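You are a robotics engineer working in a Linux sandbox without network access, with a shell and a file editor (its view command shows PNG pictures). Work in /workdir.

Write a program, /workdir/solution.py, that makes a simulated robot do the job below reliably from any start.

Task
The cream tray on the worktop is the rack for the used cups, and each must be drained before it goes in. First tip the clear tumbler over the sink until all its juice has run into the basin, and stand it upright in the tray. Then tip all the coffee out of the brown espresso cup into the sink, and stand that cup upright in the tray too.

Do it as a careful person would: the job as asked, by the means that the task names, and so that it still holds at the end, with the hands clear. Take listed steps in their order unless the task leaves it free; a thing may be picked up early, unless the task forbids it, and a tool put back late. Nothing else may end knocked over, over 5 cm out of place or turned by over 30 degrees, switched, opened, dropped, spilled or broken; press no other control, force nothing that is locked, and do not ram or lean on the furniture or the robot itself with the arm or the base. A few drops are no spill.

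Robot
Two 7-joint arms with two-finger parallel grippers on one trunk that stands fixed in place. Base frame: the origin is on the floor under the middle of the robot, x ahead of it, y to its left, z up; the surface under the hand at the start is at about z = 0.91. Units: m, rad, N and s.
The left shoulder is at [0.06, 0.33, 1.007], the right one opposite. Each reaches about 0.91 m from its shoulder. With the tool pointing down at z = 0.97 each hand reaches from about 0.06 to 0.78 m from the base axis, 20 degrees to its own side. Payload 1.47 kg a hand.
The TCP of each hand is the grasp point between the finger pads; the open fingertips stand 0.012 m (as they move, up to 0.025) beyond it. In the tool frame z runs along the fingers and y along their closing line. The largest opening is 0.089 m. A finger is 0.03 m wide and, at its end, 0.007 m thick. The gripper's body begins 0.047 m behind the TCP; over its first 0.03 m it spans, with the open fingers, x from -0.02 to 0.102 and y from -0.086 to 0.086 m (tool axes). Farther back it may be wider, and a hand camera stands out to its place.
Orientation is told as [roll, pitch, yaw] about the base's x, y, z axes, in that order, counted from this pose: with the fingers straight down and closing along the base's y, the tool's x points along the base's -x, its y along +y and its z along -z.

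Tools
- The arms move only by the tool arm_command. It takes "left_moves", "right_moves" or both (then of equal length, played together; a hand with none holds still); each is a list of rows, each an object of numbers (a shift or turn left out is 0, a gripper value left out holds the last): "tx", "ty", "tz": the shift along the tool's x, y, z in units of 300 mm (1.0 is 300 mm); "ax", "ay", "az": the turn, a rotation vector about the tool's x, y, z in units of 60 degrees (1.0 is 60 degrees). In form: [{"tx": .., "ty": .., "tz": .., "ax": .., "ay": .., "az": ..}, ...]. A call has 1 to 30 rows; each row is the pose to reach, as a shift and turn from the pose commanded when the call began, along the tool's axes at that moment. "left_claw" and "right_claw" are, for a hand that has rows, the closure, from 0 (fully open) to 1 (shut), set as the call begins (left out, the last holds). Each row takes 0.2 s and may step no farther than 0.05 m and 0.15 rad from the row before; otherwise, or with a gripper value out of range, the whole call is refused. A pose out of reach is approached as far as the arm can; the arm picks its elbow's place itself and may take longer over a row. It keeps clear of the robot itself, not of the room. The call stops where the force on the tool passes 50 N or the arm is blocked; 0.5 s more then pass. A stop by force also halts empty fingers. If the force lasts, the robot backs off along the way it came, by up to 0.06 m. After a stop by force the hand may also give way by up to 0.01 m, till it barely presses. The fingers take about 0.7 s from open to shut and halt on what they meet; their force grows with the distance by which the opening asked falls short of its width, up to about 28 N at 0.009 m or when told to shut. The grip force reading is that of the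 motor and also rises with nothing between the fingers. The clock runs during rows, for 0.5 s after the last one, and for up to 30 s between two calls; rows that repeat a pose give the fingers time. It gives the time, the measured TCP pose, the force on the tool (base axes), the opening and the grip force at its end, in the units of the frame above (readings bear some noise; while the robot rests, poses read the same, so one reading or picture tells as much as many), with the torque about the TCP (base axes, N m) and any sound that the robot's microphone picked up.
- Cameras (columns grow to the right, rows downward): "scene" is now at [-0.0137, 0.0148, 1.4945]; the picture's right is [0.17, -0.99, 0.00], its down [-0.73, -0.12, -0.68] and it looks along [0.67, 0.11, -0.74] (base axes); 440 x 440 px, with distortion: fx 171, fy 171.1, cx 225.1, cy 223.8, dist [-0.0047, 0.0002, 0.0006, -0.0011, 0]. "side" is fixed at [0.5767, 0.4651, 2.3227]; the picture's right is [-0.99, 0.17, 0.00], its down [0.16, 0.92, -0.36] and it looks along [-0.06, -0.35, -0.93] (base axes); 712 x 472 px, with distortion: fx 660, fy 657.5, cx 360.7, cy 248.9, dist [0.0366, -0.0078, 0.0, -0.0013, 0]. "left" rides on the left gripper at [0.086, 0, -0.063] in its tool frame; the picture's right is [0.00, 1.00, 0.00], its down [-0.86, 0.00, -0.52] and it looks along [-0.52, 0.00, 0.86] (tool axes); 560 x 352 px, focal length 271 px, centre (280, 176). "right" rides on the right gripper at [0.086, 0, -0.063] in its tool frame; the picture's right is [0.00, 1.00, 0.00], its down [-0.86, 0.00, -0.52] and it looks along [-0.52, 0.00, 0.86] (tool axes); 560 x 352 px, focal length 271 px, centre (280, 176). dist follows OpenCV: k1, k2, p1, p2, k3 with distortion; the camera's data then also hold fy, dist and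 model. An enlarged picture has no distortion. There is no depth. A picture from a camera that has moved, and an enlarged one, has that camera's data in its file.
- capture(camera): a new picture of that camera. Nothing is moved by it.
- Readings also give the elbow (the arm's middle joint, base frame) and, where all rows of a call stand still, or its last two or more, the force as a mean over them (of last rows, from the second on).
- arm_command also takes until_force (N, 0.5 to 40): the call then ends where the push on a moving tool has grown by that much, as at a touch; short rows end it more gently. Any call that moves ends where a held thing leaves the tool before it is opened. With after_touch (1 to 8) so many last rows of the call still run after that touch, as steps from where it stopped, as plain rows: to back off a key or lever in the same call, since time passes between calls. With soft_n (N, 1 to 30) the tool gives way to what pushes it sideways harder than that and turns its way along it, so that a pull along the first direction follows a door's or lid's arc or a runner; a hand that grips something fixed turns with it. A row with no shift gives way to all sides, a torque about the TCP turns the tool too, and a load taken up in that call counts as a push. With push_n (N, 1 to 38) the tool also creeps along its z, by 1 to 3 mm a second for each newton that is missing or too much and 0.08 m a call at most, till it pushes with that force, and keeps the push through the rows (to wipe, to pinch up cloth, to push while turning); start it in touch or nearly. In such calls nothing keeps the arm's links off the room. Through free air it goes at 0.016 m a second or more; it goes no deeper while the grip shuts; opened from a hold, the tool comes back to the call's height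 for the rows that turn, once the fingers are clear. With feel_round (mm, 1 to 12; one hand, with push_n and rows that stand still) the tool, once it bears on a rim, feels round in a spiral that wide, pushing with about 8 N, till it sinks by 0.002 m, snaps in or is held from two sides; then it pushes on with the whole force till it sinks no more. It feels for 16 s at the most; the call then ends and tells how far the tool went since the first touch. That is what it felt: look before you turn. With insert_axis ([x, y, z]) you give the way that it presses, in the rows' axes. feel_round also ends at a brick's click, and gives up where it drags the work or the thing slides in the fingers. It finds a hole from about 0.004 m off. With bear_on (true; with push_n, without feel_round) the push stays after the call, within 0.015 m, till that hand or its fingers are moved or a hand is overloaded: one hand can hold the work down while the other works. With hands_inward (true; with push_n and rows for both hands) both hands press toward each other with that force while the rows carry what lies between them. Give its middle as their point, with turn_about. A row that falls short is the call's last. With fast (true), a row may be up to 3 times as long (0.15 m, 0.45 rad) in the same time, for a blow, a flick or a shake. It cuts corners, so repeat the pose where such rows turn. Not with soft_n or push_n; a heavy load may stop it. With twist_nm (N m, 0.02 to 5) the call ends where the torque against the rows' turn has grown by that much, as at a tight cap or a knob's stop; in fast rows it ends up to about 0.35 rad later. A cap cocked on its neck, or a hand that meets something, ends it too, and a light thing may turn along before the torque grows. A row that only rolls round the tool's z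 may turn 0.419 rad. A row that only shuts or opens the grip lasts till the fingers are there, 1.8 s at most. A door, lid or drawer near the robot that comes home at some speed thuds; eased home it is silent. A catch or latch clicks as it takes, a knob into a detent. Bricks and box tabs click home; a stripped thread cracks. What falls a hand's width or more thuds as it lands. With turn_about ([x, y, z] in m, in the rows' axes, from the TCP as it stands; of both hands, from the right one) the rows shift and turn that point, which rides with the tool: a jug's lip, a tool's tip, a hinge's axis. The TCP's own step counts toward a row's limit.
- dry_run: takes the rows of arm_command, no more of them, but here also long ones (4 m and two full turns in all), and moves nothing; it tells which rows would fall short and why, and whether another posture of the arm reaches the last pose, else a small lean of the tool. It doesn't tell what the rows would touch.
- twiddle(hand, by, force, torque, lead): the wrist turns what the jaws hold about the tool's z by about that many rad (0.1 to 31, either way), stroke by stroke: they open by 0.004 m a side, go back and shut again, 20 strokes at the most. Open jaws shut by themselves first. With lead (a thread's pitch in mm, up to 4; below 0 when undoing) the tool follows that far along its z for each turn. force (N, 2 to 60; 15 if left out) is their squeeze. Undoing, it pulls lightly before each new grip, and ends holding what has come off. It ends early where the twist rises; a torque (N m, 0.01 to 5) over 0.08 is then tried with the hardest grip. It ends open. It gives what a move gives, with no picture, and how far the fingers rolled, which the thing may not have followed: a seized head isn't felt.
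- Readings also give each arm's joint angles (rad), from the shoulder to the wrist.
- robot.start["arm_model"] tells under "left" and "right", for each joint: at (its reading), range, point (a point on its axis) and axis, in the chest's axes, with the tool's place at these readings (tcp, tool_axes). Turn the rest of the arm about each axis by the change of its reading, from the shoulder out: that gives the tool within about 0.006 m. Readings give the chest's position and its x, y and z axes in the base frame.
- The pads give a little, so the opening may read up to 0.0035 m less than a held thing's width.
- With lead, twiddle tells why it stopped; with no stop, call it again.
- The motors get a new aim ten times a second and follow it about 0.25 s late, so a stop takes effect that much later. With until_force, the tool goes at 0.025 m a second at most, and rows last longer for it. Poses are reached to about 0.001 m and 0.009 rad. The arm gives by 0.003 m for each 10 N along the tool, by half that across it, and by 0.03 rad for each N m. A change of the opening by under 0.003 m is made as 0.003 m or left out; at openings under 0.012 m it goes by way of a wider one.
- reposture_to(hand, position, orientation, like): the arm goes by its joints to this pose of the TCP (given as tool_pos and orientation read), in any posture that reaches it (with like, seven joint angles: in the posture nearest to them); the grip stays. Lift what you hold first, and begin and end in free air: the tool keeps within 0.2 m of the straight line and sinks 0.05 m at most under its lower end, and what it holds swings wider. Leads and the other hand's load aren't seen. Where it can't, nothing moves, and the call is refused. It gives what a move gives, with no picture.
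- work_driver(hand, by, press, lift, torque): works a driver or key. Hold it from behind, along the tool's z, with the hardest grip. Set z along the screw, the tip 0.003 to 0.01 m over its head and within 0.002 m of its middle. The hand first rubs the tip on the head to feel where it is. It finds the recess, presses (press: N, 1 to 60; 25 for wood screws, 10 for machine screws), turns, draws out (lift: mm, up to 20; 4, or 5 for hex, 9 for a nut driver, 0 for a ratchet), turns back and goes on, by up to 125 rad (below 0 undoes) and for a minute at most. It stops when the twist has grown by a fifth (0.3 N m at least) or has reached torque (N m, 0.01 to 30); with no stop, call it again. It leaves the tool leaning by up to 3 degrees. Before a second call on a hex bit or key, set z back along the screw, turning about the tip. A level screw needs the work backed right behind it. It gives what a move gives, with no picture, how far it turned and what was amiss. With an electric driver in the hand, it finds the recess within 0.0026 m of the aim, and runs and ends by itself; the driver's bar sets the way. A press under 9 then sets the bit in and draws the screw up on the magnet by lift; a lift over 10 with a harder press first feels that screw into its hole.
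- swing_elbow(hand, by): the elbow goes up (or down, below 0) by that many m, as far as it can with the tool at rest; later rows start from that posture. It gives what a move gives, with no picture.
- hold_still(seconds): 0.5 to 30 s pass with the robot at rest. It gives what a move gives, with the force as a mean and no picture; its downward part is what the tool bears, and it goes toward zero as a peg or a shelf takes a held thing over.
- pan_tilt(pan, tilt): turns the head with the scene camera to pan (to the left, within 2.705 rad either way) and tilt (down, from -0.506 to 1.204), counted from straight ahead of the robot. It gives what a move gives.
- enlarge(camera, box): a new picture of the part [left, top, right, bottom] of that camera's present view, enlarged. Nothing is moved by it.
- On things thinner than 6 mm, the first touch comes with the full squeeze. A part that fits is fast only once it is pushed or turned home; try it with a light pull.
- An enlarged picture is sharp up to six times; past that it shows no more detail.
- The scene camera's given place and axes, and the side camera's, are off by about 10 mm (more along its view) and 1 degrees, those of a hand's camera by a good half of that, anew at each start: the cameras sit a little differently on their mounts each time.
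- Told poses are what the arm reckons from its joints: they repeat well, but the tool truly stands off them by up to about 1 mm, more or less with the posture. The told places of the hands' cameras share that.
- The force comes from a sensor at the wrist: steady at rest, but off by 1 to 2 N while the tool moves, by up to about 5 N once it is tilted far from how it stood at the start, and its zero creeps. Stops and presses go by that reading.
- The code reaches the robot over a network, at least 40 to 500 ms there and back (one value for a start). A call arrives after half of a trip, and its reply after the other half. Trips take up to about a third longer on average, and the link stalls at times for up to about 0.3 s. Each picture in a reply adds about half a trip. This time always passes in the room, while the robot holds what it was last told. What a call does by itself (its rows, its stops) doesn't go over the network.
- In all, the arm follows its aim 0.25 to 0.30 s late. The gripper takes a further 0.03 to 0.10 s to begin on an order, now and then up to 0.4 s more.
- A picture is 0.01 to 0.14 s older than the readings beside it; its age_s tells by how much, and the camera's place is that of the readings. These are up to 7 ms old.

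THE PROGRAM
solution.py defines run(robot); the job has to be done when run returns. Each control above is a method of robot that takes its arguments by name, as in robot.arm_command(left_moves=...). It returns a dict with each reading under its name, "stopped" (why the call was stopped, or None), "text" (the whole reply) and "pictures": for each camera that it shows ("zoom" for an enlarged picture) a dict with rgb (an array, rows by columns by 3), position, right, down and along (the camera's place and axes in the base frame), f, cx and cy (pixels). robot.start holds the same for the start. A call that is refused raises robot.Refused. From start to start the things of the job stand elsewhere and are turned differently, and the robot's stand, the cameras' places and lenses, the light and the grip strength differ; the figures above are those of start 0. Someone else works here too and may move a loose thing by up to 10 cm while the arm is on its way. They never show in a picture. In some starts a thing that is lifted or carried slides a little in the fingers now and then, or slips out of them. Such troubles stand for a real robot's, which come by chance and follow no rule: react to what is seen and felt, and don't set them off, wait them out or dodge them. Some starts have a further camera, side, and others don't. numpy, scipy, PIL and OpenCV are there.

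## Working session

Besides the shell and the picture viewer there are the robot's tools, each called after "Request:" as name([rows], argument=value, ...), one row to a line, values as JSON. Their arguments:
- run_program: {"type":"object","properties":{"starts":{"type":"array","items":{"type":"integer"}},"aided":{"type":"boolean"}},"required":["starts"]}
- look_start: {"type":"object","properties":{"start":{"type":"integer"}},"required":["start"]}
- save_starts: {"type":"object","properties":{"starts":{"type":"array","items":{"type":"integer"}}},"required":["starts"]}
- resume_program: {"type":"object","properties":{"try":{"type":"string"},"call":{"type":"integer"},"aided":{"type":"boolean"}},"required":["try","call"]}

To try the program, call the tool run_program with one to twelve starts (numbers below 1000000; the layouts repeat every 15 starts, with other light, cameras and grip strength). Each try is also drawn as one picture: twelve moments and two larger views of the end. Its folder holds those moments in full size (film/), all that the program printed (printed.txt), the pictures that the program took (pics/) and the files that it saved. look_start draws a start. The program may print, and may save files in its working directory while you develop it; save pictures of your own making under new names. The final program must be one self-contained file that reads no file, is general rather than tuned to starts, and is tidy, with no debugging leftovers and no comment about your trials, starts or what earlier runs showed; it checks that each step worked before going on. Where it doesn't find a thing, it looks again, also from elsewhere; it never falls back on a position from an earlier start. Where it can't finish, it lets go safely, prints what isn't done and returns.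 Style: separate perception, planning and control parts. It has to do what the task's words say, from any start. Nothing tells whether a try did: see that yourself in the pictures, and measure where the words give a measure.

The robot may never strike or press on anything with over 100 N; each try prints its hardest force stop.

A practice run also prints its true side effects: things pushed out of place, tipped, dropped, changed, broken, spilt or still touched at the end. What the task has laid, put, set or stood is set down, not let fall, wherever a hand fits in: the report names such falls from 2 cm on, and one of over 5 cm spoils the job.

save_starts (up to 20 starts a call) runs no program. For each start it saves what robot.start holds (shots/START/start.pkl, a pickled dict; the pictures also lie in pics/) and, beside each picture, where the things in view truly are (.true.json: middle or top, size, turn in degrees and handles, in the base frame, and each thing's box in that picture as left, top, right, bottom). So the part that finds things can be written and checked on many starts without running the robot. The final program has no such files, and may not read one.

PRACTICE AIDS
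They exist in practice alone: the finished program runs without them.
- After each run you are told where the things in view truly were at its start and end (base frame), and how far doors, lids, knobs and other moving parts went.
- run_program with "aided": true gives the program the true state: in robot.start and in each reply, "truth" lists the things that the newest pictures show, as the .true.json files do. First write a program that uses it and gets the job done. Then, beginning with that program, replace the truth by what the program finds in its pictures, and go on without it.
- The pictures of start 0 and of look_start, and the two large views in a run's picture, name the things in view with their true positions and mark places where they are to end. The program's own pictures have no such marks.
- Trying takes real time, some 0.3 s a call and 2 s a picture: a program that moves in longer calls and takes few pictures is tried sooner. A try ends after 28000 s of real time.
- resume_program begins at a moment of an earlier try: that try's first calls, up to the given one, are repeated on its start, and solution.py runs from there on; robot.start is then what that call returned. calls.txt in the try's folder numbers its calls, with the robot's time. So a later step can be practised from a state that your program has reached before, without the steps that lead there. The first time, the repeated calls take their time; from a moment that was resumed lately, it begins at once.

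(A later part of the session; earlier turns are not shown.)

View /workdir/view/m_scene.png

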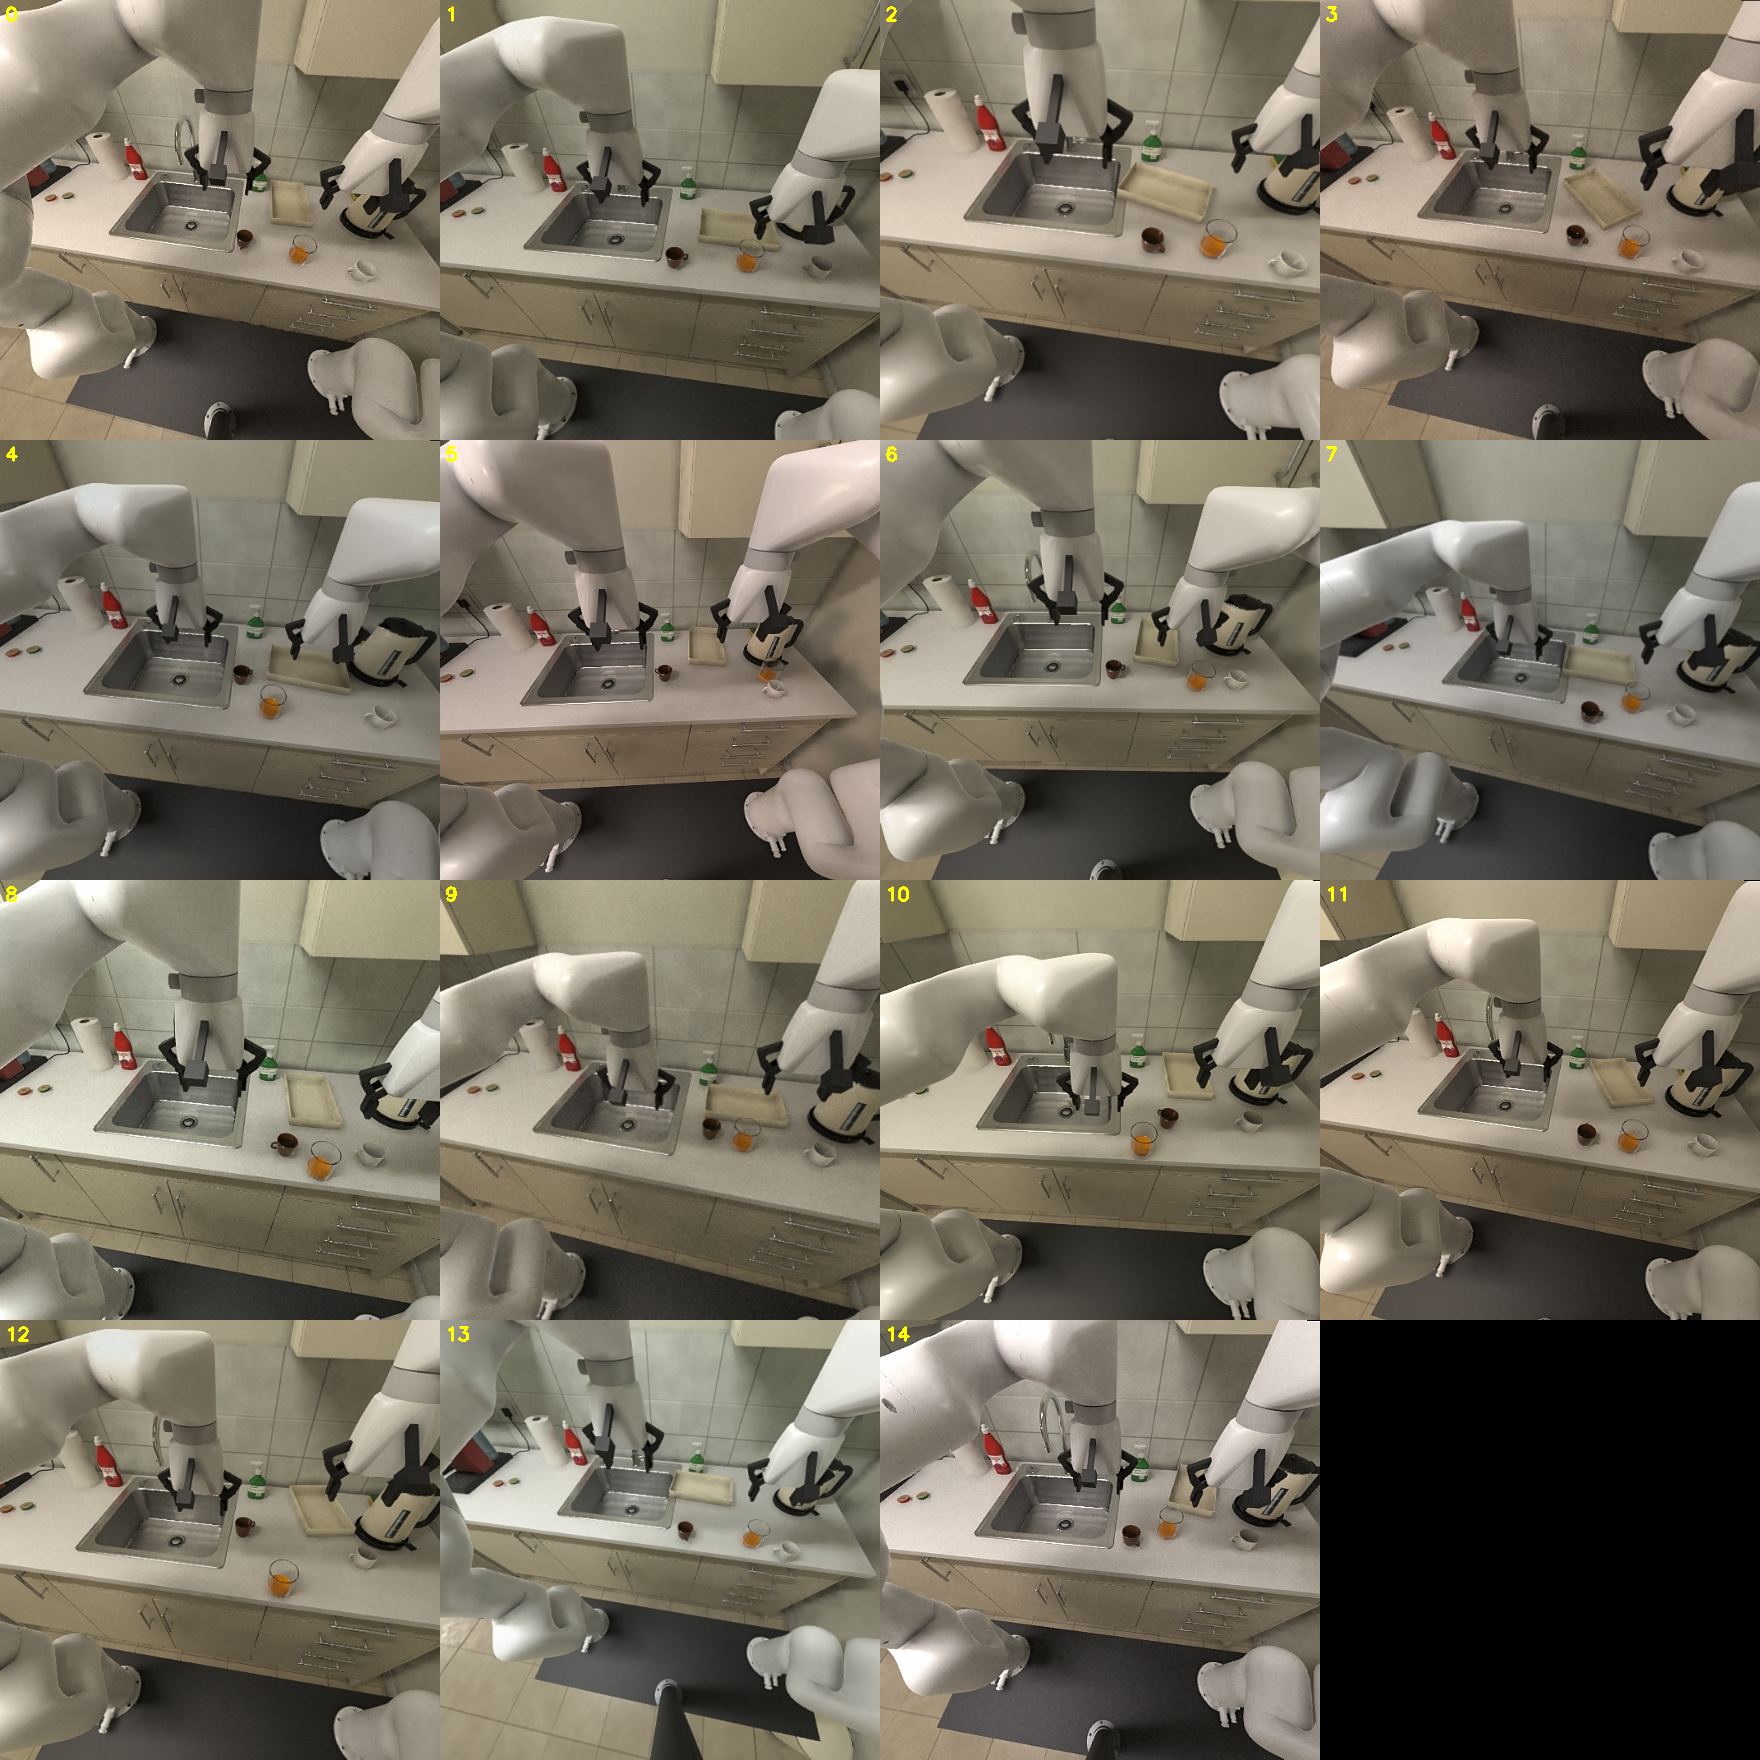

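View /workdir/view/m_right.png

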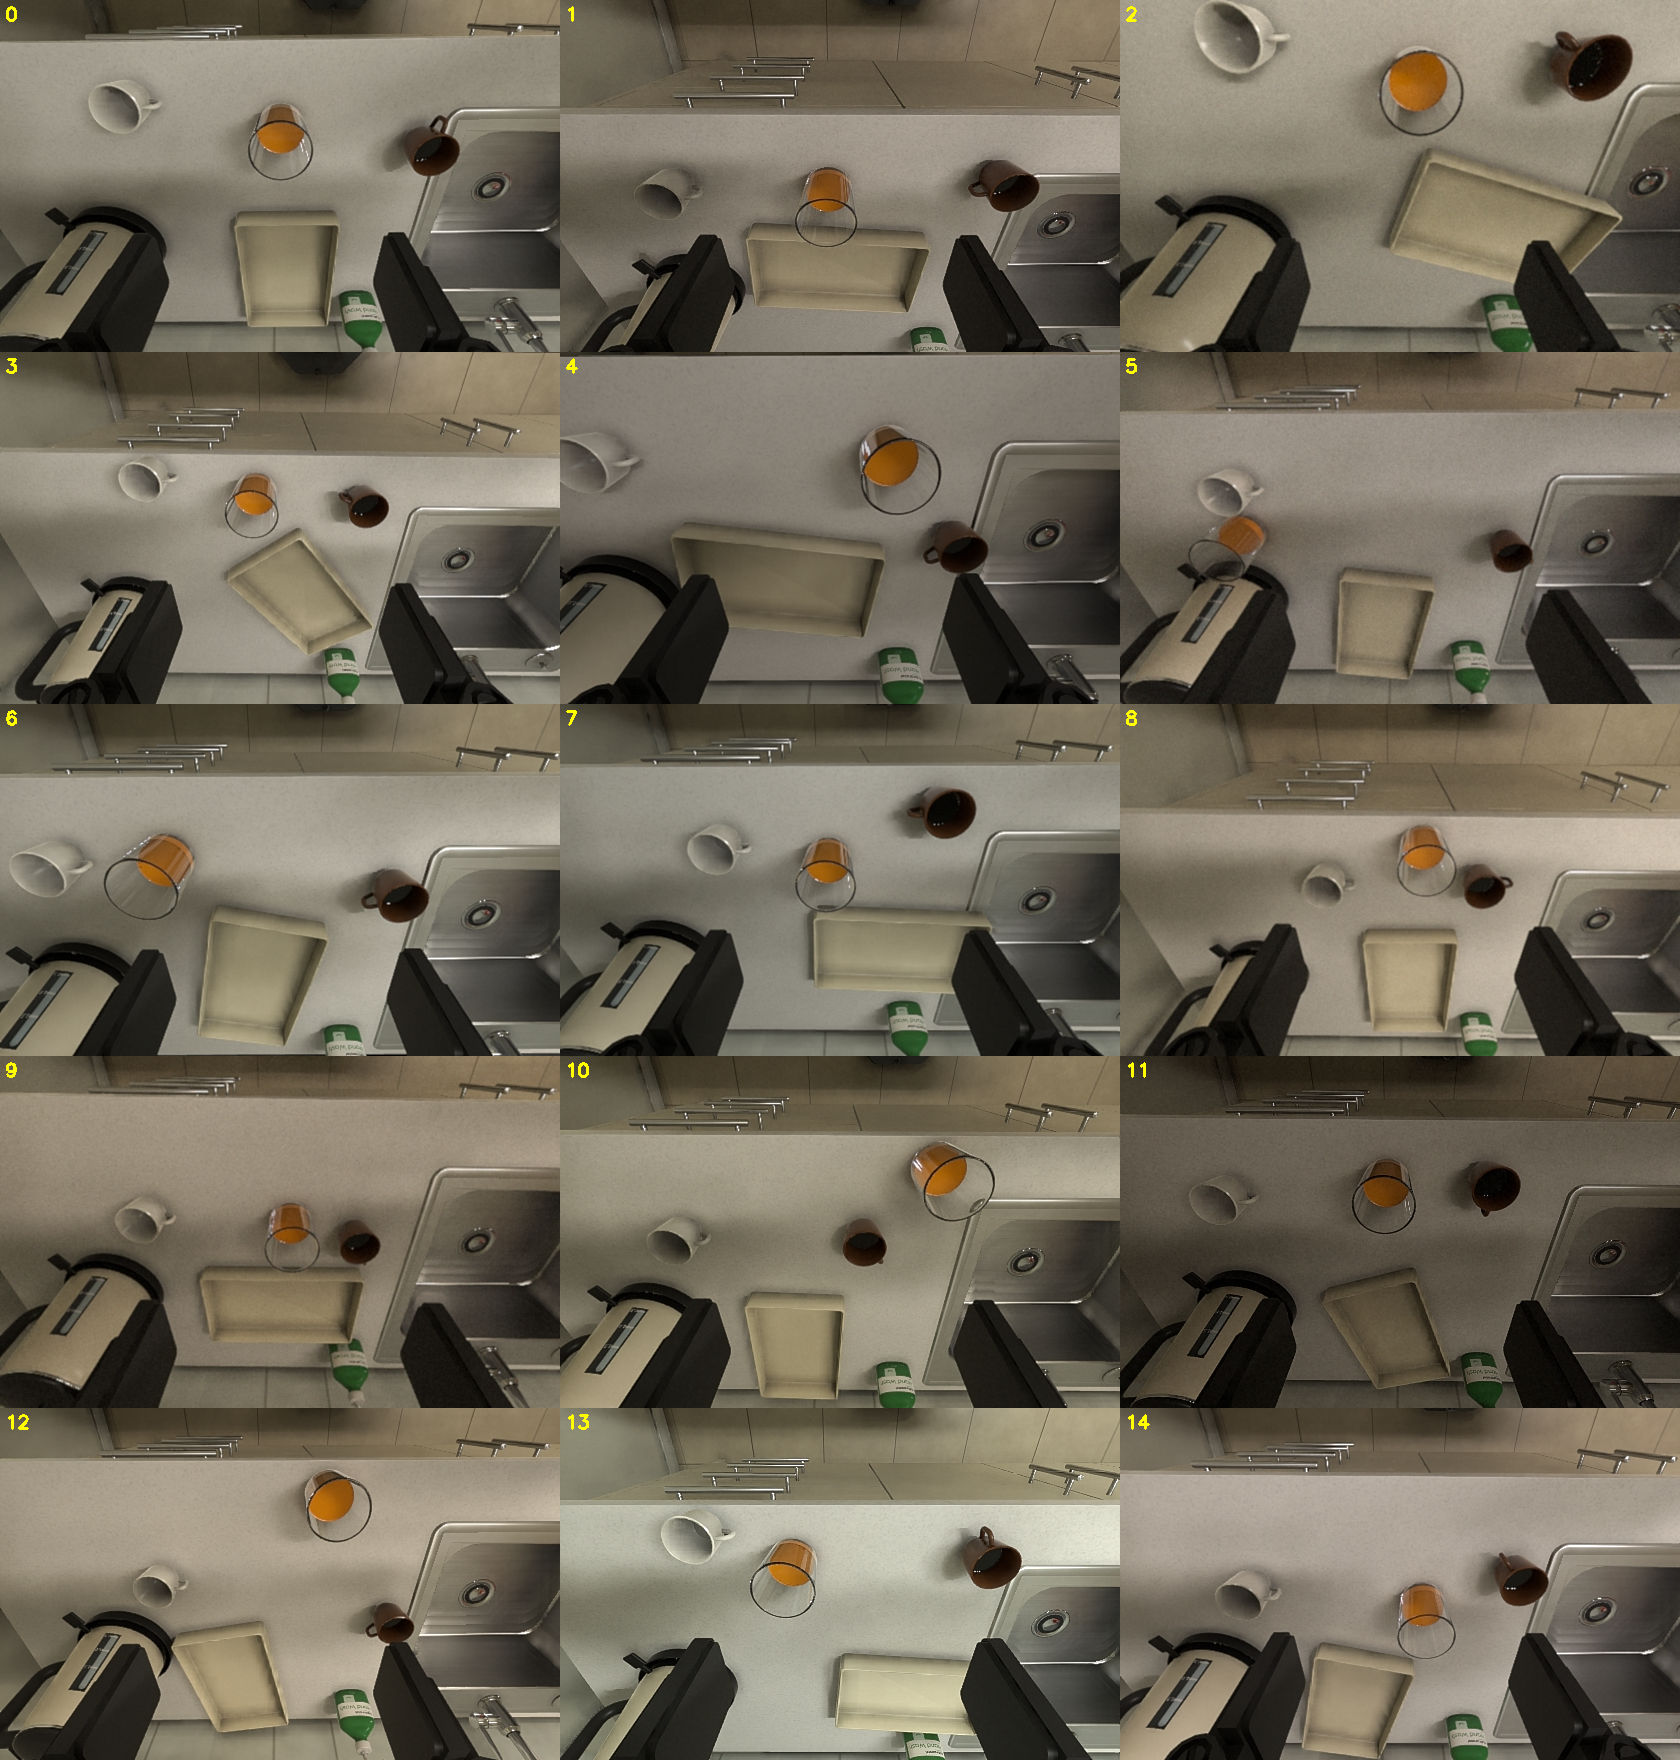

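View /workdir/view/m_side.png

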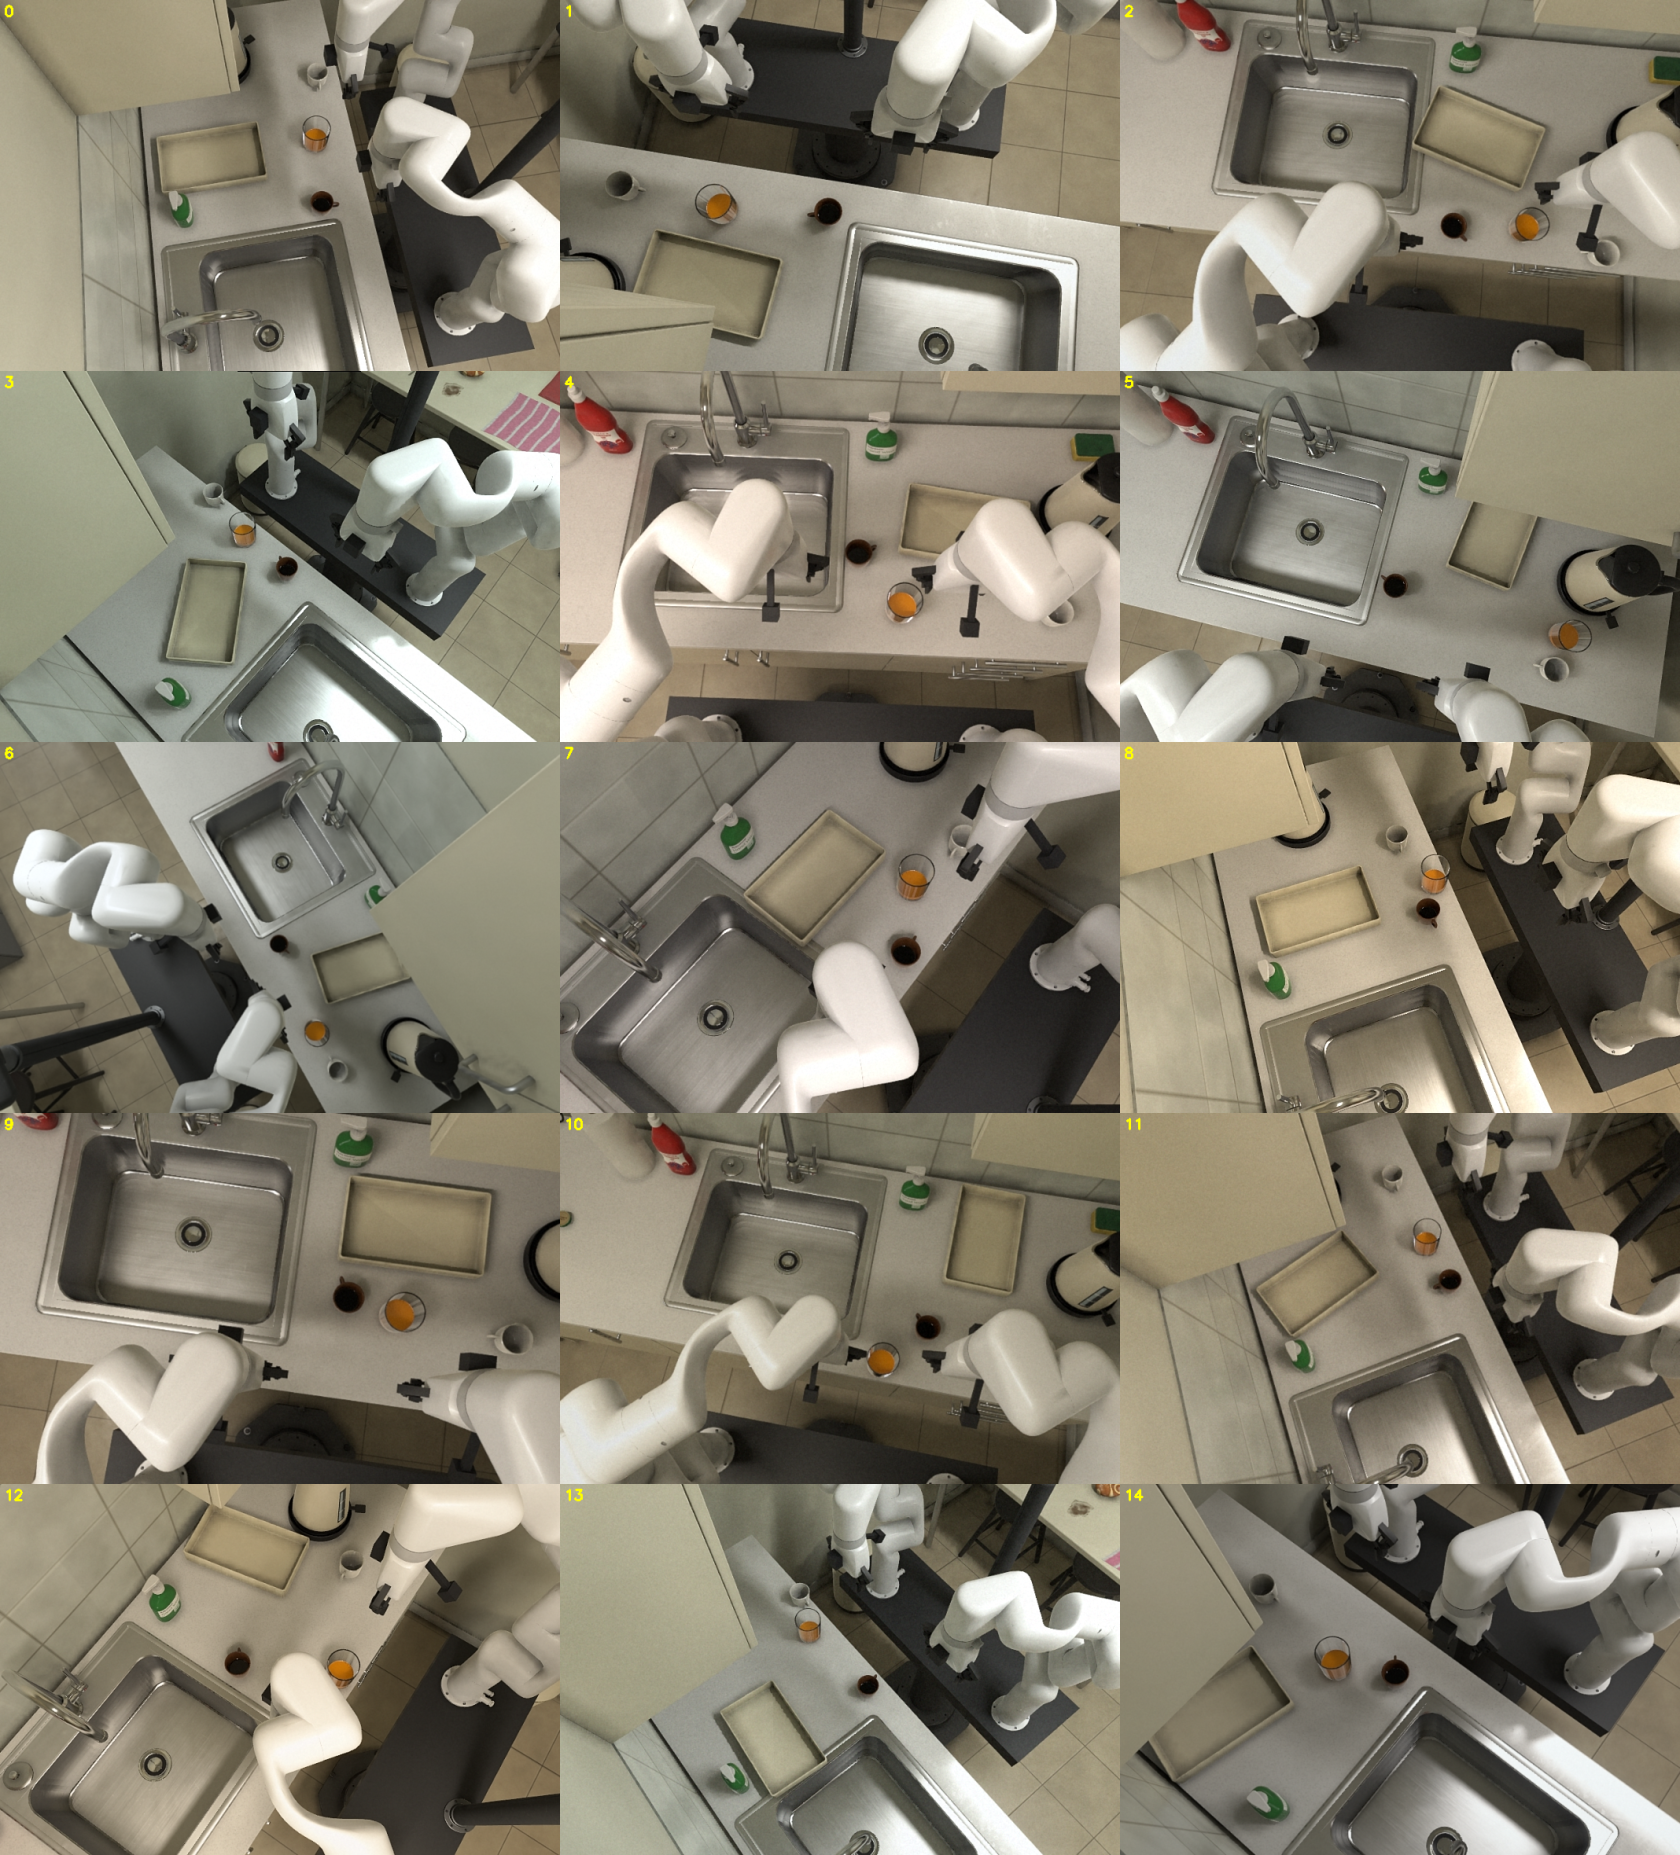

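View /workdir/view/m_left.png

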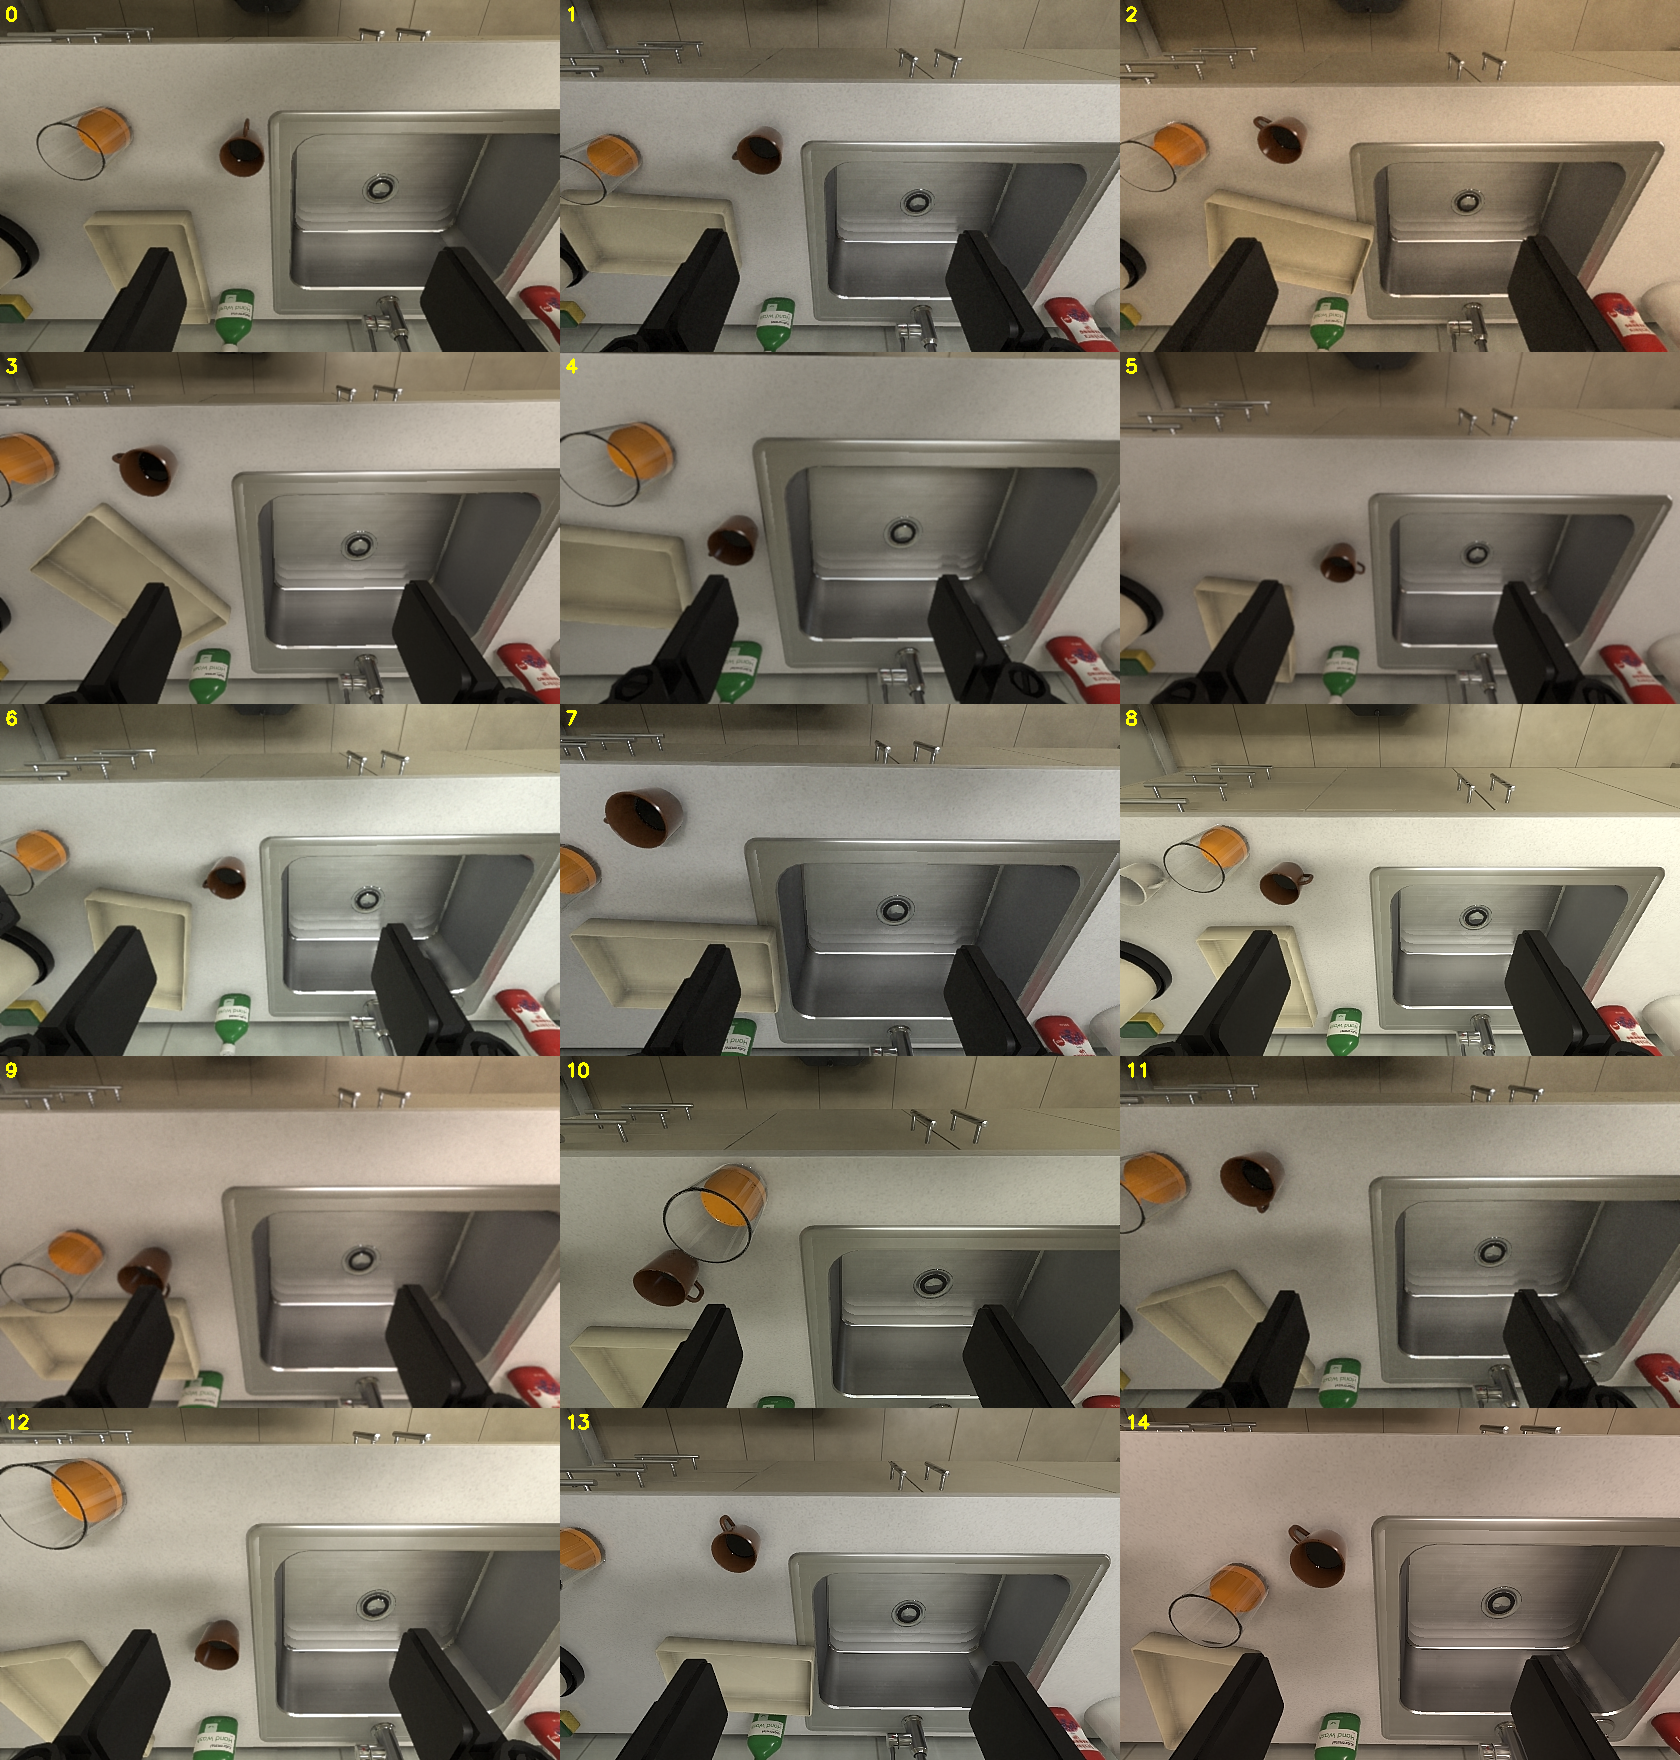

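```bash
cd /workdir; cat > dev/base.py <<'E'
import numpy as np, pickle, time
from scipy.spatial.transform import Rotation as Rot
R0=np.diag([-1.,1,-1])
def pose_of(r,h):
    return np.array(r[h+'_tool_pos'],float), Rot.from_euler('xyz',r[h+'_orientation']).as_matrix()@R0
def toolR(heading,pitch):
    """camera on top; heading about z, pitch from vertical"""
    return Rot.from_euler('z',heading).as_matrix()@Rot.from_euler('y',-pitch).as_matrix()@np.diag([1.,-1,-1])
def fk(m,q,chest=np.array([0,0,1.007])):
    R=np.eye(3);t=np.zeros(3);pts=[];ax=[]
    for p,a,q0,qi in zip(m['point'],m['axis'],m['at'],q):
        p=np.array(p);a=np.array(a);a=a/np.linalg.norm(a)
        pts.append(R@p+t+chest);ax.append(R@a)
        Ri=Rot.from_rotvec(a*(qi-q0)).as_matrix()
        t=t+R@(p-Ri@p);R=R@Ri
    return R@np.array(m['tcp'])+t+chest,R@np.array(m['tool_axes']).T,np.array(pts),np.array(ax)
class Arm:
    def __init__(s,robot,h):
        s.robot=robot;s.h=h;s.p,s.R=pose_of(robot.start,h);s.last=robot.start
    def rows(s,poses):
        out=[]
        for p,R in poses:
            t=s.R.T@(p-s.p)/0.3; a=Rot.from_matrix(s.R.T@R).as_rotvec()/np.radians(60)
            out.append(dict(zip(('tx','ty','tz','ax','ay','az'),map(float,[*t,*a]))))
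        return out
    def line(s,p,R,step=0.04,rstep=0.13):
        p=np.array(p,float);rv=Rot.from_matrix(s.R.T@R).as_rotvec()
        n=max(1,int(np.ceil(max(np.linalg.norm(p-s.p)/step,np.linalg.norm(rv)/rstep))))
        return [(s.p+(p-s.p)*k/n,s.R@Rot.from_rotvec(rv*k/n).as_matrix()) for k in range(1,n+1)]
    def follow(s,poses,n=20,**kw):
        if 'claw' in kw: kw[s.h+'_claw']=kw.pop('claw')
        for i in range(0,len(poses),n):
            ch=poses[i:i+n]
            r=s.robot.arm_command(**{s.h+'_moves':s.rows(ch)},**kw); s.last=r
            p,R=pose_of(r,s.h)
            e=np.linalg.norm(p-ch[-1][0]); er=np.linalg.norm(Rot.from_matrix(R.T@ch[-1][1]).as_rotvec())
            print(s.h,'t',r['time'],'p',p,'err %.4f %.3f'%(e,er),'q',r[s.h+'_joint angles'],'F',r[s.h+'_wrist_force'],'gap',r[s.h+'_finger_gap'],r[s.h+'_grip_force'],'stop',r['stopped'])
            if r['stopped'] or e>0.005 or er>0.03:
                print(r['text']); s.p,s.R=p,R; return r
            s.p,s.R=ch[-1]
        return r
    def go(s,p,R=None,step=0.04,rstep=0.13,**kw):
        return s.follow(s.line(p,s.R if R is None else R,step,rstep),**kw)
    def claw(s,c,n=5): return s.follow([(s.p,s.R)]*n,claw=c)
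    def repost(s,p,R,like=None):
        o=Rot.from_matrix(R@R0).as_euler('xyz')
        kw={} if like is None else {'like':list(map(float,like))}
        r=s.robot.reposture_to(hand=s.h,position=list(map(float,p)),orientation=list(map(float,o)),**kw)
        print(r['text']); s.last=r; s.p,s.R=pose_of(r,s.h); return r
E
cat > dev/exp1.py <<'E'
def run(robot):
    L=Arm(robot,'left');Rr=Arm(robot,'right')
    log=[]
    def snap(tag,cam,box=None):
        r=robot.capture(camera=cam) if box is None else robot.enlarge(camera=cam,box=box)
        log.append((tag,r,Rr.last,L.last)); return r
    print([a for a in dir(robot) if not a.startswith('_')])
    r=L.go([0.25,0.45,1.25]); print(r.keys(), r['pictures'].keys()); print(r['text'])
    r=snap('a','scene'); print(r.keys()); print(r['text'])
    d=robot.dry_run(right_moves=Rr.rows([(np.array([0.9,0.3,1.0]),Rr.R)])); print(d.keys(),d['text'])
    d=robot.dry_run(right_moves=Rr.rows([(np.array([0.5,-0.2,1.1]),Rr.R)])); print(d.keys(),d['text'])
    Rr.go([0.36,-0.15,1.2])
    R=Rr.R
    Rr.follow([(Rr.p,R@Rot.from_euler('z',k*np.pi/8).as_matrix()) for k in range(1,9)],n=4)
    Rr.go([0.36,-0.15,1.2],toolR(0,0))
    snap('flip','right')
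    Rr.go([0.38,-0.1,1.15],toolR(0,0.8))
    snap('p45','right');snap('p45','scene')
    # side-on to the left camera
    Rr.go([0.42,0.05,1.05],toolR(np.pi/2,np.pi/2*0.9))
    L.go([0.25,0.12,1.3],toolR(np.pi,0))
    snap('top','left');snap('top','scene');snap('top','right')
    Rr.claw(0.3);snap('top3','left');snap('top3','right')
    Rr.claw(1);snap('top1','left');snap('top1','right')
    Rr.claw(0)
    Rr.go(Rr.p,Rr.R@Rot.from_euler('z',np.pi/2).as_matrix())
    snap('side','left');snap('side','scene')
    pickle.dump(log,open('log.pkl','wb'))
E
cat dev/base.py dev/exp1.py > solution.py
```

```text
(no output)
```

Request:
run_program(starts=[0], aided=true)

```text
start 0: the program ran to its end; ended at 31 s after 27 calls; force stops 0; side effects: water glass is still touched; picture: runs/002_start0/film.png
truly, at the start (base frame, m): tumbler middle [0.383, -0.214, 0.956], turned -18.0 degrees; sink bowl middle [0.583, 0.3, 0.752], turned -90.0 degrees; bread tray middle [0.692, -0.204, 0.93], turned 0.0 degrees; espresso cup middle [0.398, -0.002, 0.939], turned 170.0 degrees; espresso cup middle [0.339, -0.411, 0.939], turned 90.0 degrees; kettle lid middle [0.621, -0.535, 1.125], turned to -0.0 degrees (shut 0.0, open 82.0)
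truly, at the end (base frame, m): tumbler middle [0.314, -0.179, 0.956], turned -30.0 degrees; sink bowl middle [0.583, 0.3, 0.752], turned -90.0 degrees; bread tray middle [0.692, -0.204, 0.93], turned 0.0 degrees; espresso cup middle [0.398, -0.002, 0.939], turned 170.0 degrees; soap dispenser pump middle [0.79, -0.04, 1.068], slid to -0.0 (shut 0.0, open 0.013); soap dispenser middle [0.79, -0.05, 0.978], turned -90.0 degrees; tap spout middle [0.739, 0.3, 1.182], turned to 0.0 degrees (shut 0.0, open 60.0)
truly, parts that move: kettle lid turns from 0 (shut) to 82 (open) degrees: -0 at the start, -0 to -0 on the way, -0 at the end; soap dispenser pump slides from 0 (shut) to 13 (open) mm: -0 at the start, -0 to -0 on the way, -0 at the end; tap spout turns from 0 (shut) to 60 (open) degrees: 0 at the start, 0 to 0 on the way, 0 at the end
559] F [0.0, 0.2, -0.3] gap 0.0889 0.0 stop None
right t 8.9 p [ 0.3596 -0.1508  1.2002] err 0.0009 0.004 q [0.606, -0.33, -0.049, 1.693, -0.014, 1.78, 0.553] F [-0.1, 0.2, -0.4] gap 0.0889 0.1 stop None
right t 11.4 p [ 0.3802 -0.1006  1.1498] err 0.0007 0.003 q [0.553, -0.735, 0.244, 2.417, -0.48, 0.897, 0.984] F [-0.2, 0.0, -0.7] gap 0.0889 0.1 stop None
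right t 15.4 p [0.4213 0.0369 1.0755] err 0.0287 0.141 q [2.124, -1.292, -1.517, 2.463, -1.201, -0.007, -0.152] F [0.0, -0.9, -1.1] gap 0.0889 0.0 stop stopped in row 13 (right hand): the arm was blocked (forearm on something outside); the commanded pose is now the measured one
time: 15.4
left_tool_pos: [0.2498, 0.45, 1.2502]
left_orientation: [0.0, 0.0, 0.002]
left_wrist_force: [-0.1, 0.1, 0.0]
left_wrist_torque: [-0.02, -0.01, 0.01]
left_finger_gap: 0.0889
left_grip_force: 0.0
left_joint angles: [1.033, -0.946, -0.464, 1.656, -0.511, 2.307, -2.752]
left_elbow: [-0.0269, 0.5219, 1.217]
right_tool_pos: [0.4213, 0.0369, 1.0755]
right_orientation: [0.0, 1.394, -1.71]
right_wrist_force: [0.0, -0.9, -1.1]
right_wrist_torque: [0.21, -0.06, 0.03]
right_finger_gap: 0.0889
right_grip_force: 0.0
right_joint angles: [2.124, -1.292, -1.517, 2.463, -1.201, -0.007, -0.152]
right_elbow: [0.252, -0.5418, 1.0902]
right joints allow a turn about the tool's z of: [5.236, -2.967]
the right forearm leant on something, up to 49 N
chest position: [-0.0, 0.0, 1.0071]
chest axes: [[1.0, 0.0001, 0.0002], [-0.0001, 1.0, 0.0], [-0.0002, 0.0, 1.0]]
head pan, tilt: [0.166, 0.827]
hardest press of base, trunk or arm so far: 47 N
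stops so far: 1
stopped in row 13 (right hand): the arm was blocked (forearm on something outside); the commanded pose is now the measured one
left t 18.0 p [0.2494 0.1207 1.3003] err 0.0010 0.003 q [1.063, -0.332, -0.14, 1.346, -0.054, 2.124, -2.238] F [-0.4, 0.3, 0.5] gap 0.0889 0.0 stop None
right t 20.9 p [0.421  0.037  1.0755] err 0.0003 0.004 q [2.124, -1.292, -1.517, 2.463, -1.199, -0.007, -0.148] F [-0.1, -0.8, -1.1] gap 0.0619 0.0 stop None
right t 23.9 p [0.4214 0.0366 1.0764] err 0.0010 0.004 q [2.124, -1.293, -1.517, 2.461, -1.201, -0.009, -0.152] F [0.2, -0.9, -1.4] gap 0.0 22.4 stop None
right t 26.9 p [0.4209 0.0366 1.0746] err 0.0010 0.005 q [2.122, -1.281, -1.518, 2.464, -1.199, -0.012, -0.145] F [0.3, -1.0, -1.2] gap 0.0889 0.0 stop None
right t 30.3 p [0.421  0.0361 1.0742] err 0.0016 0.008 q [2.08, -1.182, -1.419, 2.578, -0.415, -0.103, 0.777] F [0.3, -0.8, -1.1] gap 0.0889 0.1 stop None
```

```bash
cd /workdir; ls runs/002_start0 runs/002_start0/*/; cut -c1-400 runs/002_start0/printed.txt | grep -v '^left_\|^right_\|^chest\|^head' | head -60; cat runs/002_start0/calls.txt | cut -c1-150 | head -12
```

```text
runs/002_start0:
calls.txt
film
film.png
log.pkl
pics
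printed.txt
solution.py

runs/002_start0/film/:
00_0s.png
01_3s.png
02_8s.png
03_8s.png
04_12s.png
05_18s.png
06_19s.png
07_24s.png
08_30s.png
09_30s.png
10_31s.png
11_31s.png

runs/002_start0/pics/:
000_left.json
000_left.png
000_right.json
000_right.png
000_scene.json
000_scene.png
000_side.json
000_side.png
002_scene.json
002_scene.png
010_right.json
010_right.png
012_right.json
012_right.png
013_scene.json
013_scene.png
017_left.json
017_left.png
018_scene.json
018_scene.png
019_right.json
019_right.png
021_left.json
021_left.png
022_right.json
022_right.png
025_left.json
025_left.png
026_right.json
026_right.png
030_left.json
030_left.png
031_scene.json
031_scene.png
['Refused', 'start']
left t 2.7 p [0.2508 0.45   1.2494] err 0.0010 0.003 q [1.033, -0.948, -0.466, 1.658, -0.51, 2.306, -2.752] F [-0.1, -0.1, 0.1] gap 0.0889 0.0 stop None
dict_keys(['stopped', 'text', 'time', 'left_tool_pos', 'left_orientation', 'left_wrist_force', 'left_wrist_torque', 'left_finger_gap', 'left_grip_force', 'left_joint angles', 'left_elbow', 'right_tool_pos', 'right_orientation', 'right_wrist_force', 'right_wrist_torque', 'right_finger_gap', 'right_grip_force', 'right_joint angles', 'right_elbow', "left joints allow a turn about the tool's z of", 'c
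time: 2.7
left joints allow a turn about the tool's z of: [1.047, -6.283]
dict_keys(['stopped', 'text', 'taken', 'truth', 'pictures'])
taken
dict_keys(['stopped', 'text', 'right hand would fall short', 'truth', 'pictures']) right hand would fall short: row 1 (row 1: the arm is stretched; short by 0.464 m and 0.0 rad; no clear posture reaches the last pose from here)
dict_keys(['stopped', 'text', 'every row is in reach', 'truth', 'pictures']) every row is in reach
right t 4.8 p [ 0.36   -0.1502  1.1999] err 0.0002 0.003 q [1.18, -0.38, -0.452, 1.689, -0.168, 1.798, -2.423] F [0.1, -0.4, 0.1] gap 0.0889 0.0 stop None
right t 6.4 p [ 0.3596 -0.1497  1.1999] err 0.0005 0.006 q [0.895, -0.344, -0.255, 1.693, -0.089, 1.784, -0.934] F [0.0, 0.3, -0.2] gap 0.0889 0.0 stop None
right t 7.9 p [ 0.3597 -0.1506  1.2001] err 0.0007 0.006 q [0.604, -0.33, -0.047, 1.693, -0.014, 1.78, 0.559] F [0.0, 0.2, -0.3] gap 0.0889 0.0 stop None
right t 8.9 p [ 0.3596 -0.1508  1.2002] err 0.0009 0.004 q [0.606, -0.33, -0.049, 1.693, -0.014, 1.78, 0.553] F [-0.1, 0.2, -0.4] gap 0.0889 0.1 stop None
right t 11.4 p [ 0.3802 -0.1006  1.1498] err 0.0007 0.003 q [0.553, -0.735, 0.244, 2.417, -0.48, 0.897, 0.984] F [-0.2, 0.0, -0.7] gap 0.0889 0.1 stop None
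right t 15.4 p [0.4213 0.0369 1.0755] err 0.0287 0.141 q [2.124, -1.292, -1.517, 2.463, -1.201, -0.007, -0.152] F [0.0, -0.9, -1.1] gap 0.0889 0.0 stop stopped in row 13 (right hand): the arm was blocked (forearm on something outside); the commanded pose is now the measured one
time: 15.4
right joints allow a turn about the tool's z of: [5.236, -2.967]
the right forearm leant on something, up to 49 N
hardest press of base, trunk or arm so far: 47 N
stops so far: 1
stopped in row 13 (right hand): the arm was blocked (forearm on something outside); the commanded pose is now the measured one
left t 18.0 p [0.2494 0.1207 1.3003] err 0.0010 0.003 q [1.063, -0.332, -0.14, 1.346, -0.054, 2.124, -2.238] F [-0.4, 0.3, 0.5] gap 0.0889 0.0 stop None
right t 20.9 p [0.421  0.037  1.0755] err 0.0003 0.004 q [2.124, -1.292, -1.517, 2.463, -1.199, -0.007, -0.148] F [-0.1, -0.8, -1.1] gap 0.0619 0.0 stop None
right t 23.9 p [0.4214 0.0366 1.0764] err 0.0010 0.004 q [2.124, -1.293, -1.517, 2.461, -1.201, -0.009, -0.152] F [0.2, -0.9, -1.4] gap 0.0 22.4 stop None
right t 26.9 p [0.4209 0.0366 1.0746] err 0.0010 0.005 q [2.122, -1.281, -1.518, 2.464, -1.199, -0.012, -0.145] F [0.3, -1.0, -1.2] gap 0.0889 0.0 stop None
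right t 30.3 p [0.421  0.0361 1.0742] err 0.0016 0.008 q [2.08, -1.182, -1.419, 2.578, -0.415, -0.103, 0.777] F [0.3, -0.8, -1.1] gap 0.0889 0.1 stop None
1 2.7 s arm_command
2 2.9 s capture
3 3.2 s dry_run
4 3.5 s dry_run
5 4.8 s arm_command
6 6.4 s arm_command
7 7.9 s arm_command
8 8.9 s arm_command
9 9.2 s capture
10 11.4 s arm_command
11 11.6 s capture
12 11.9 s capture
```

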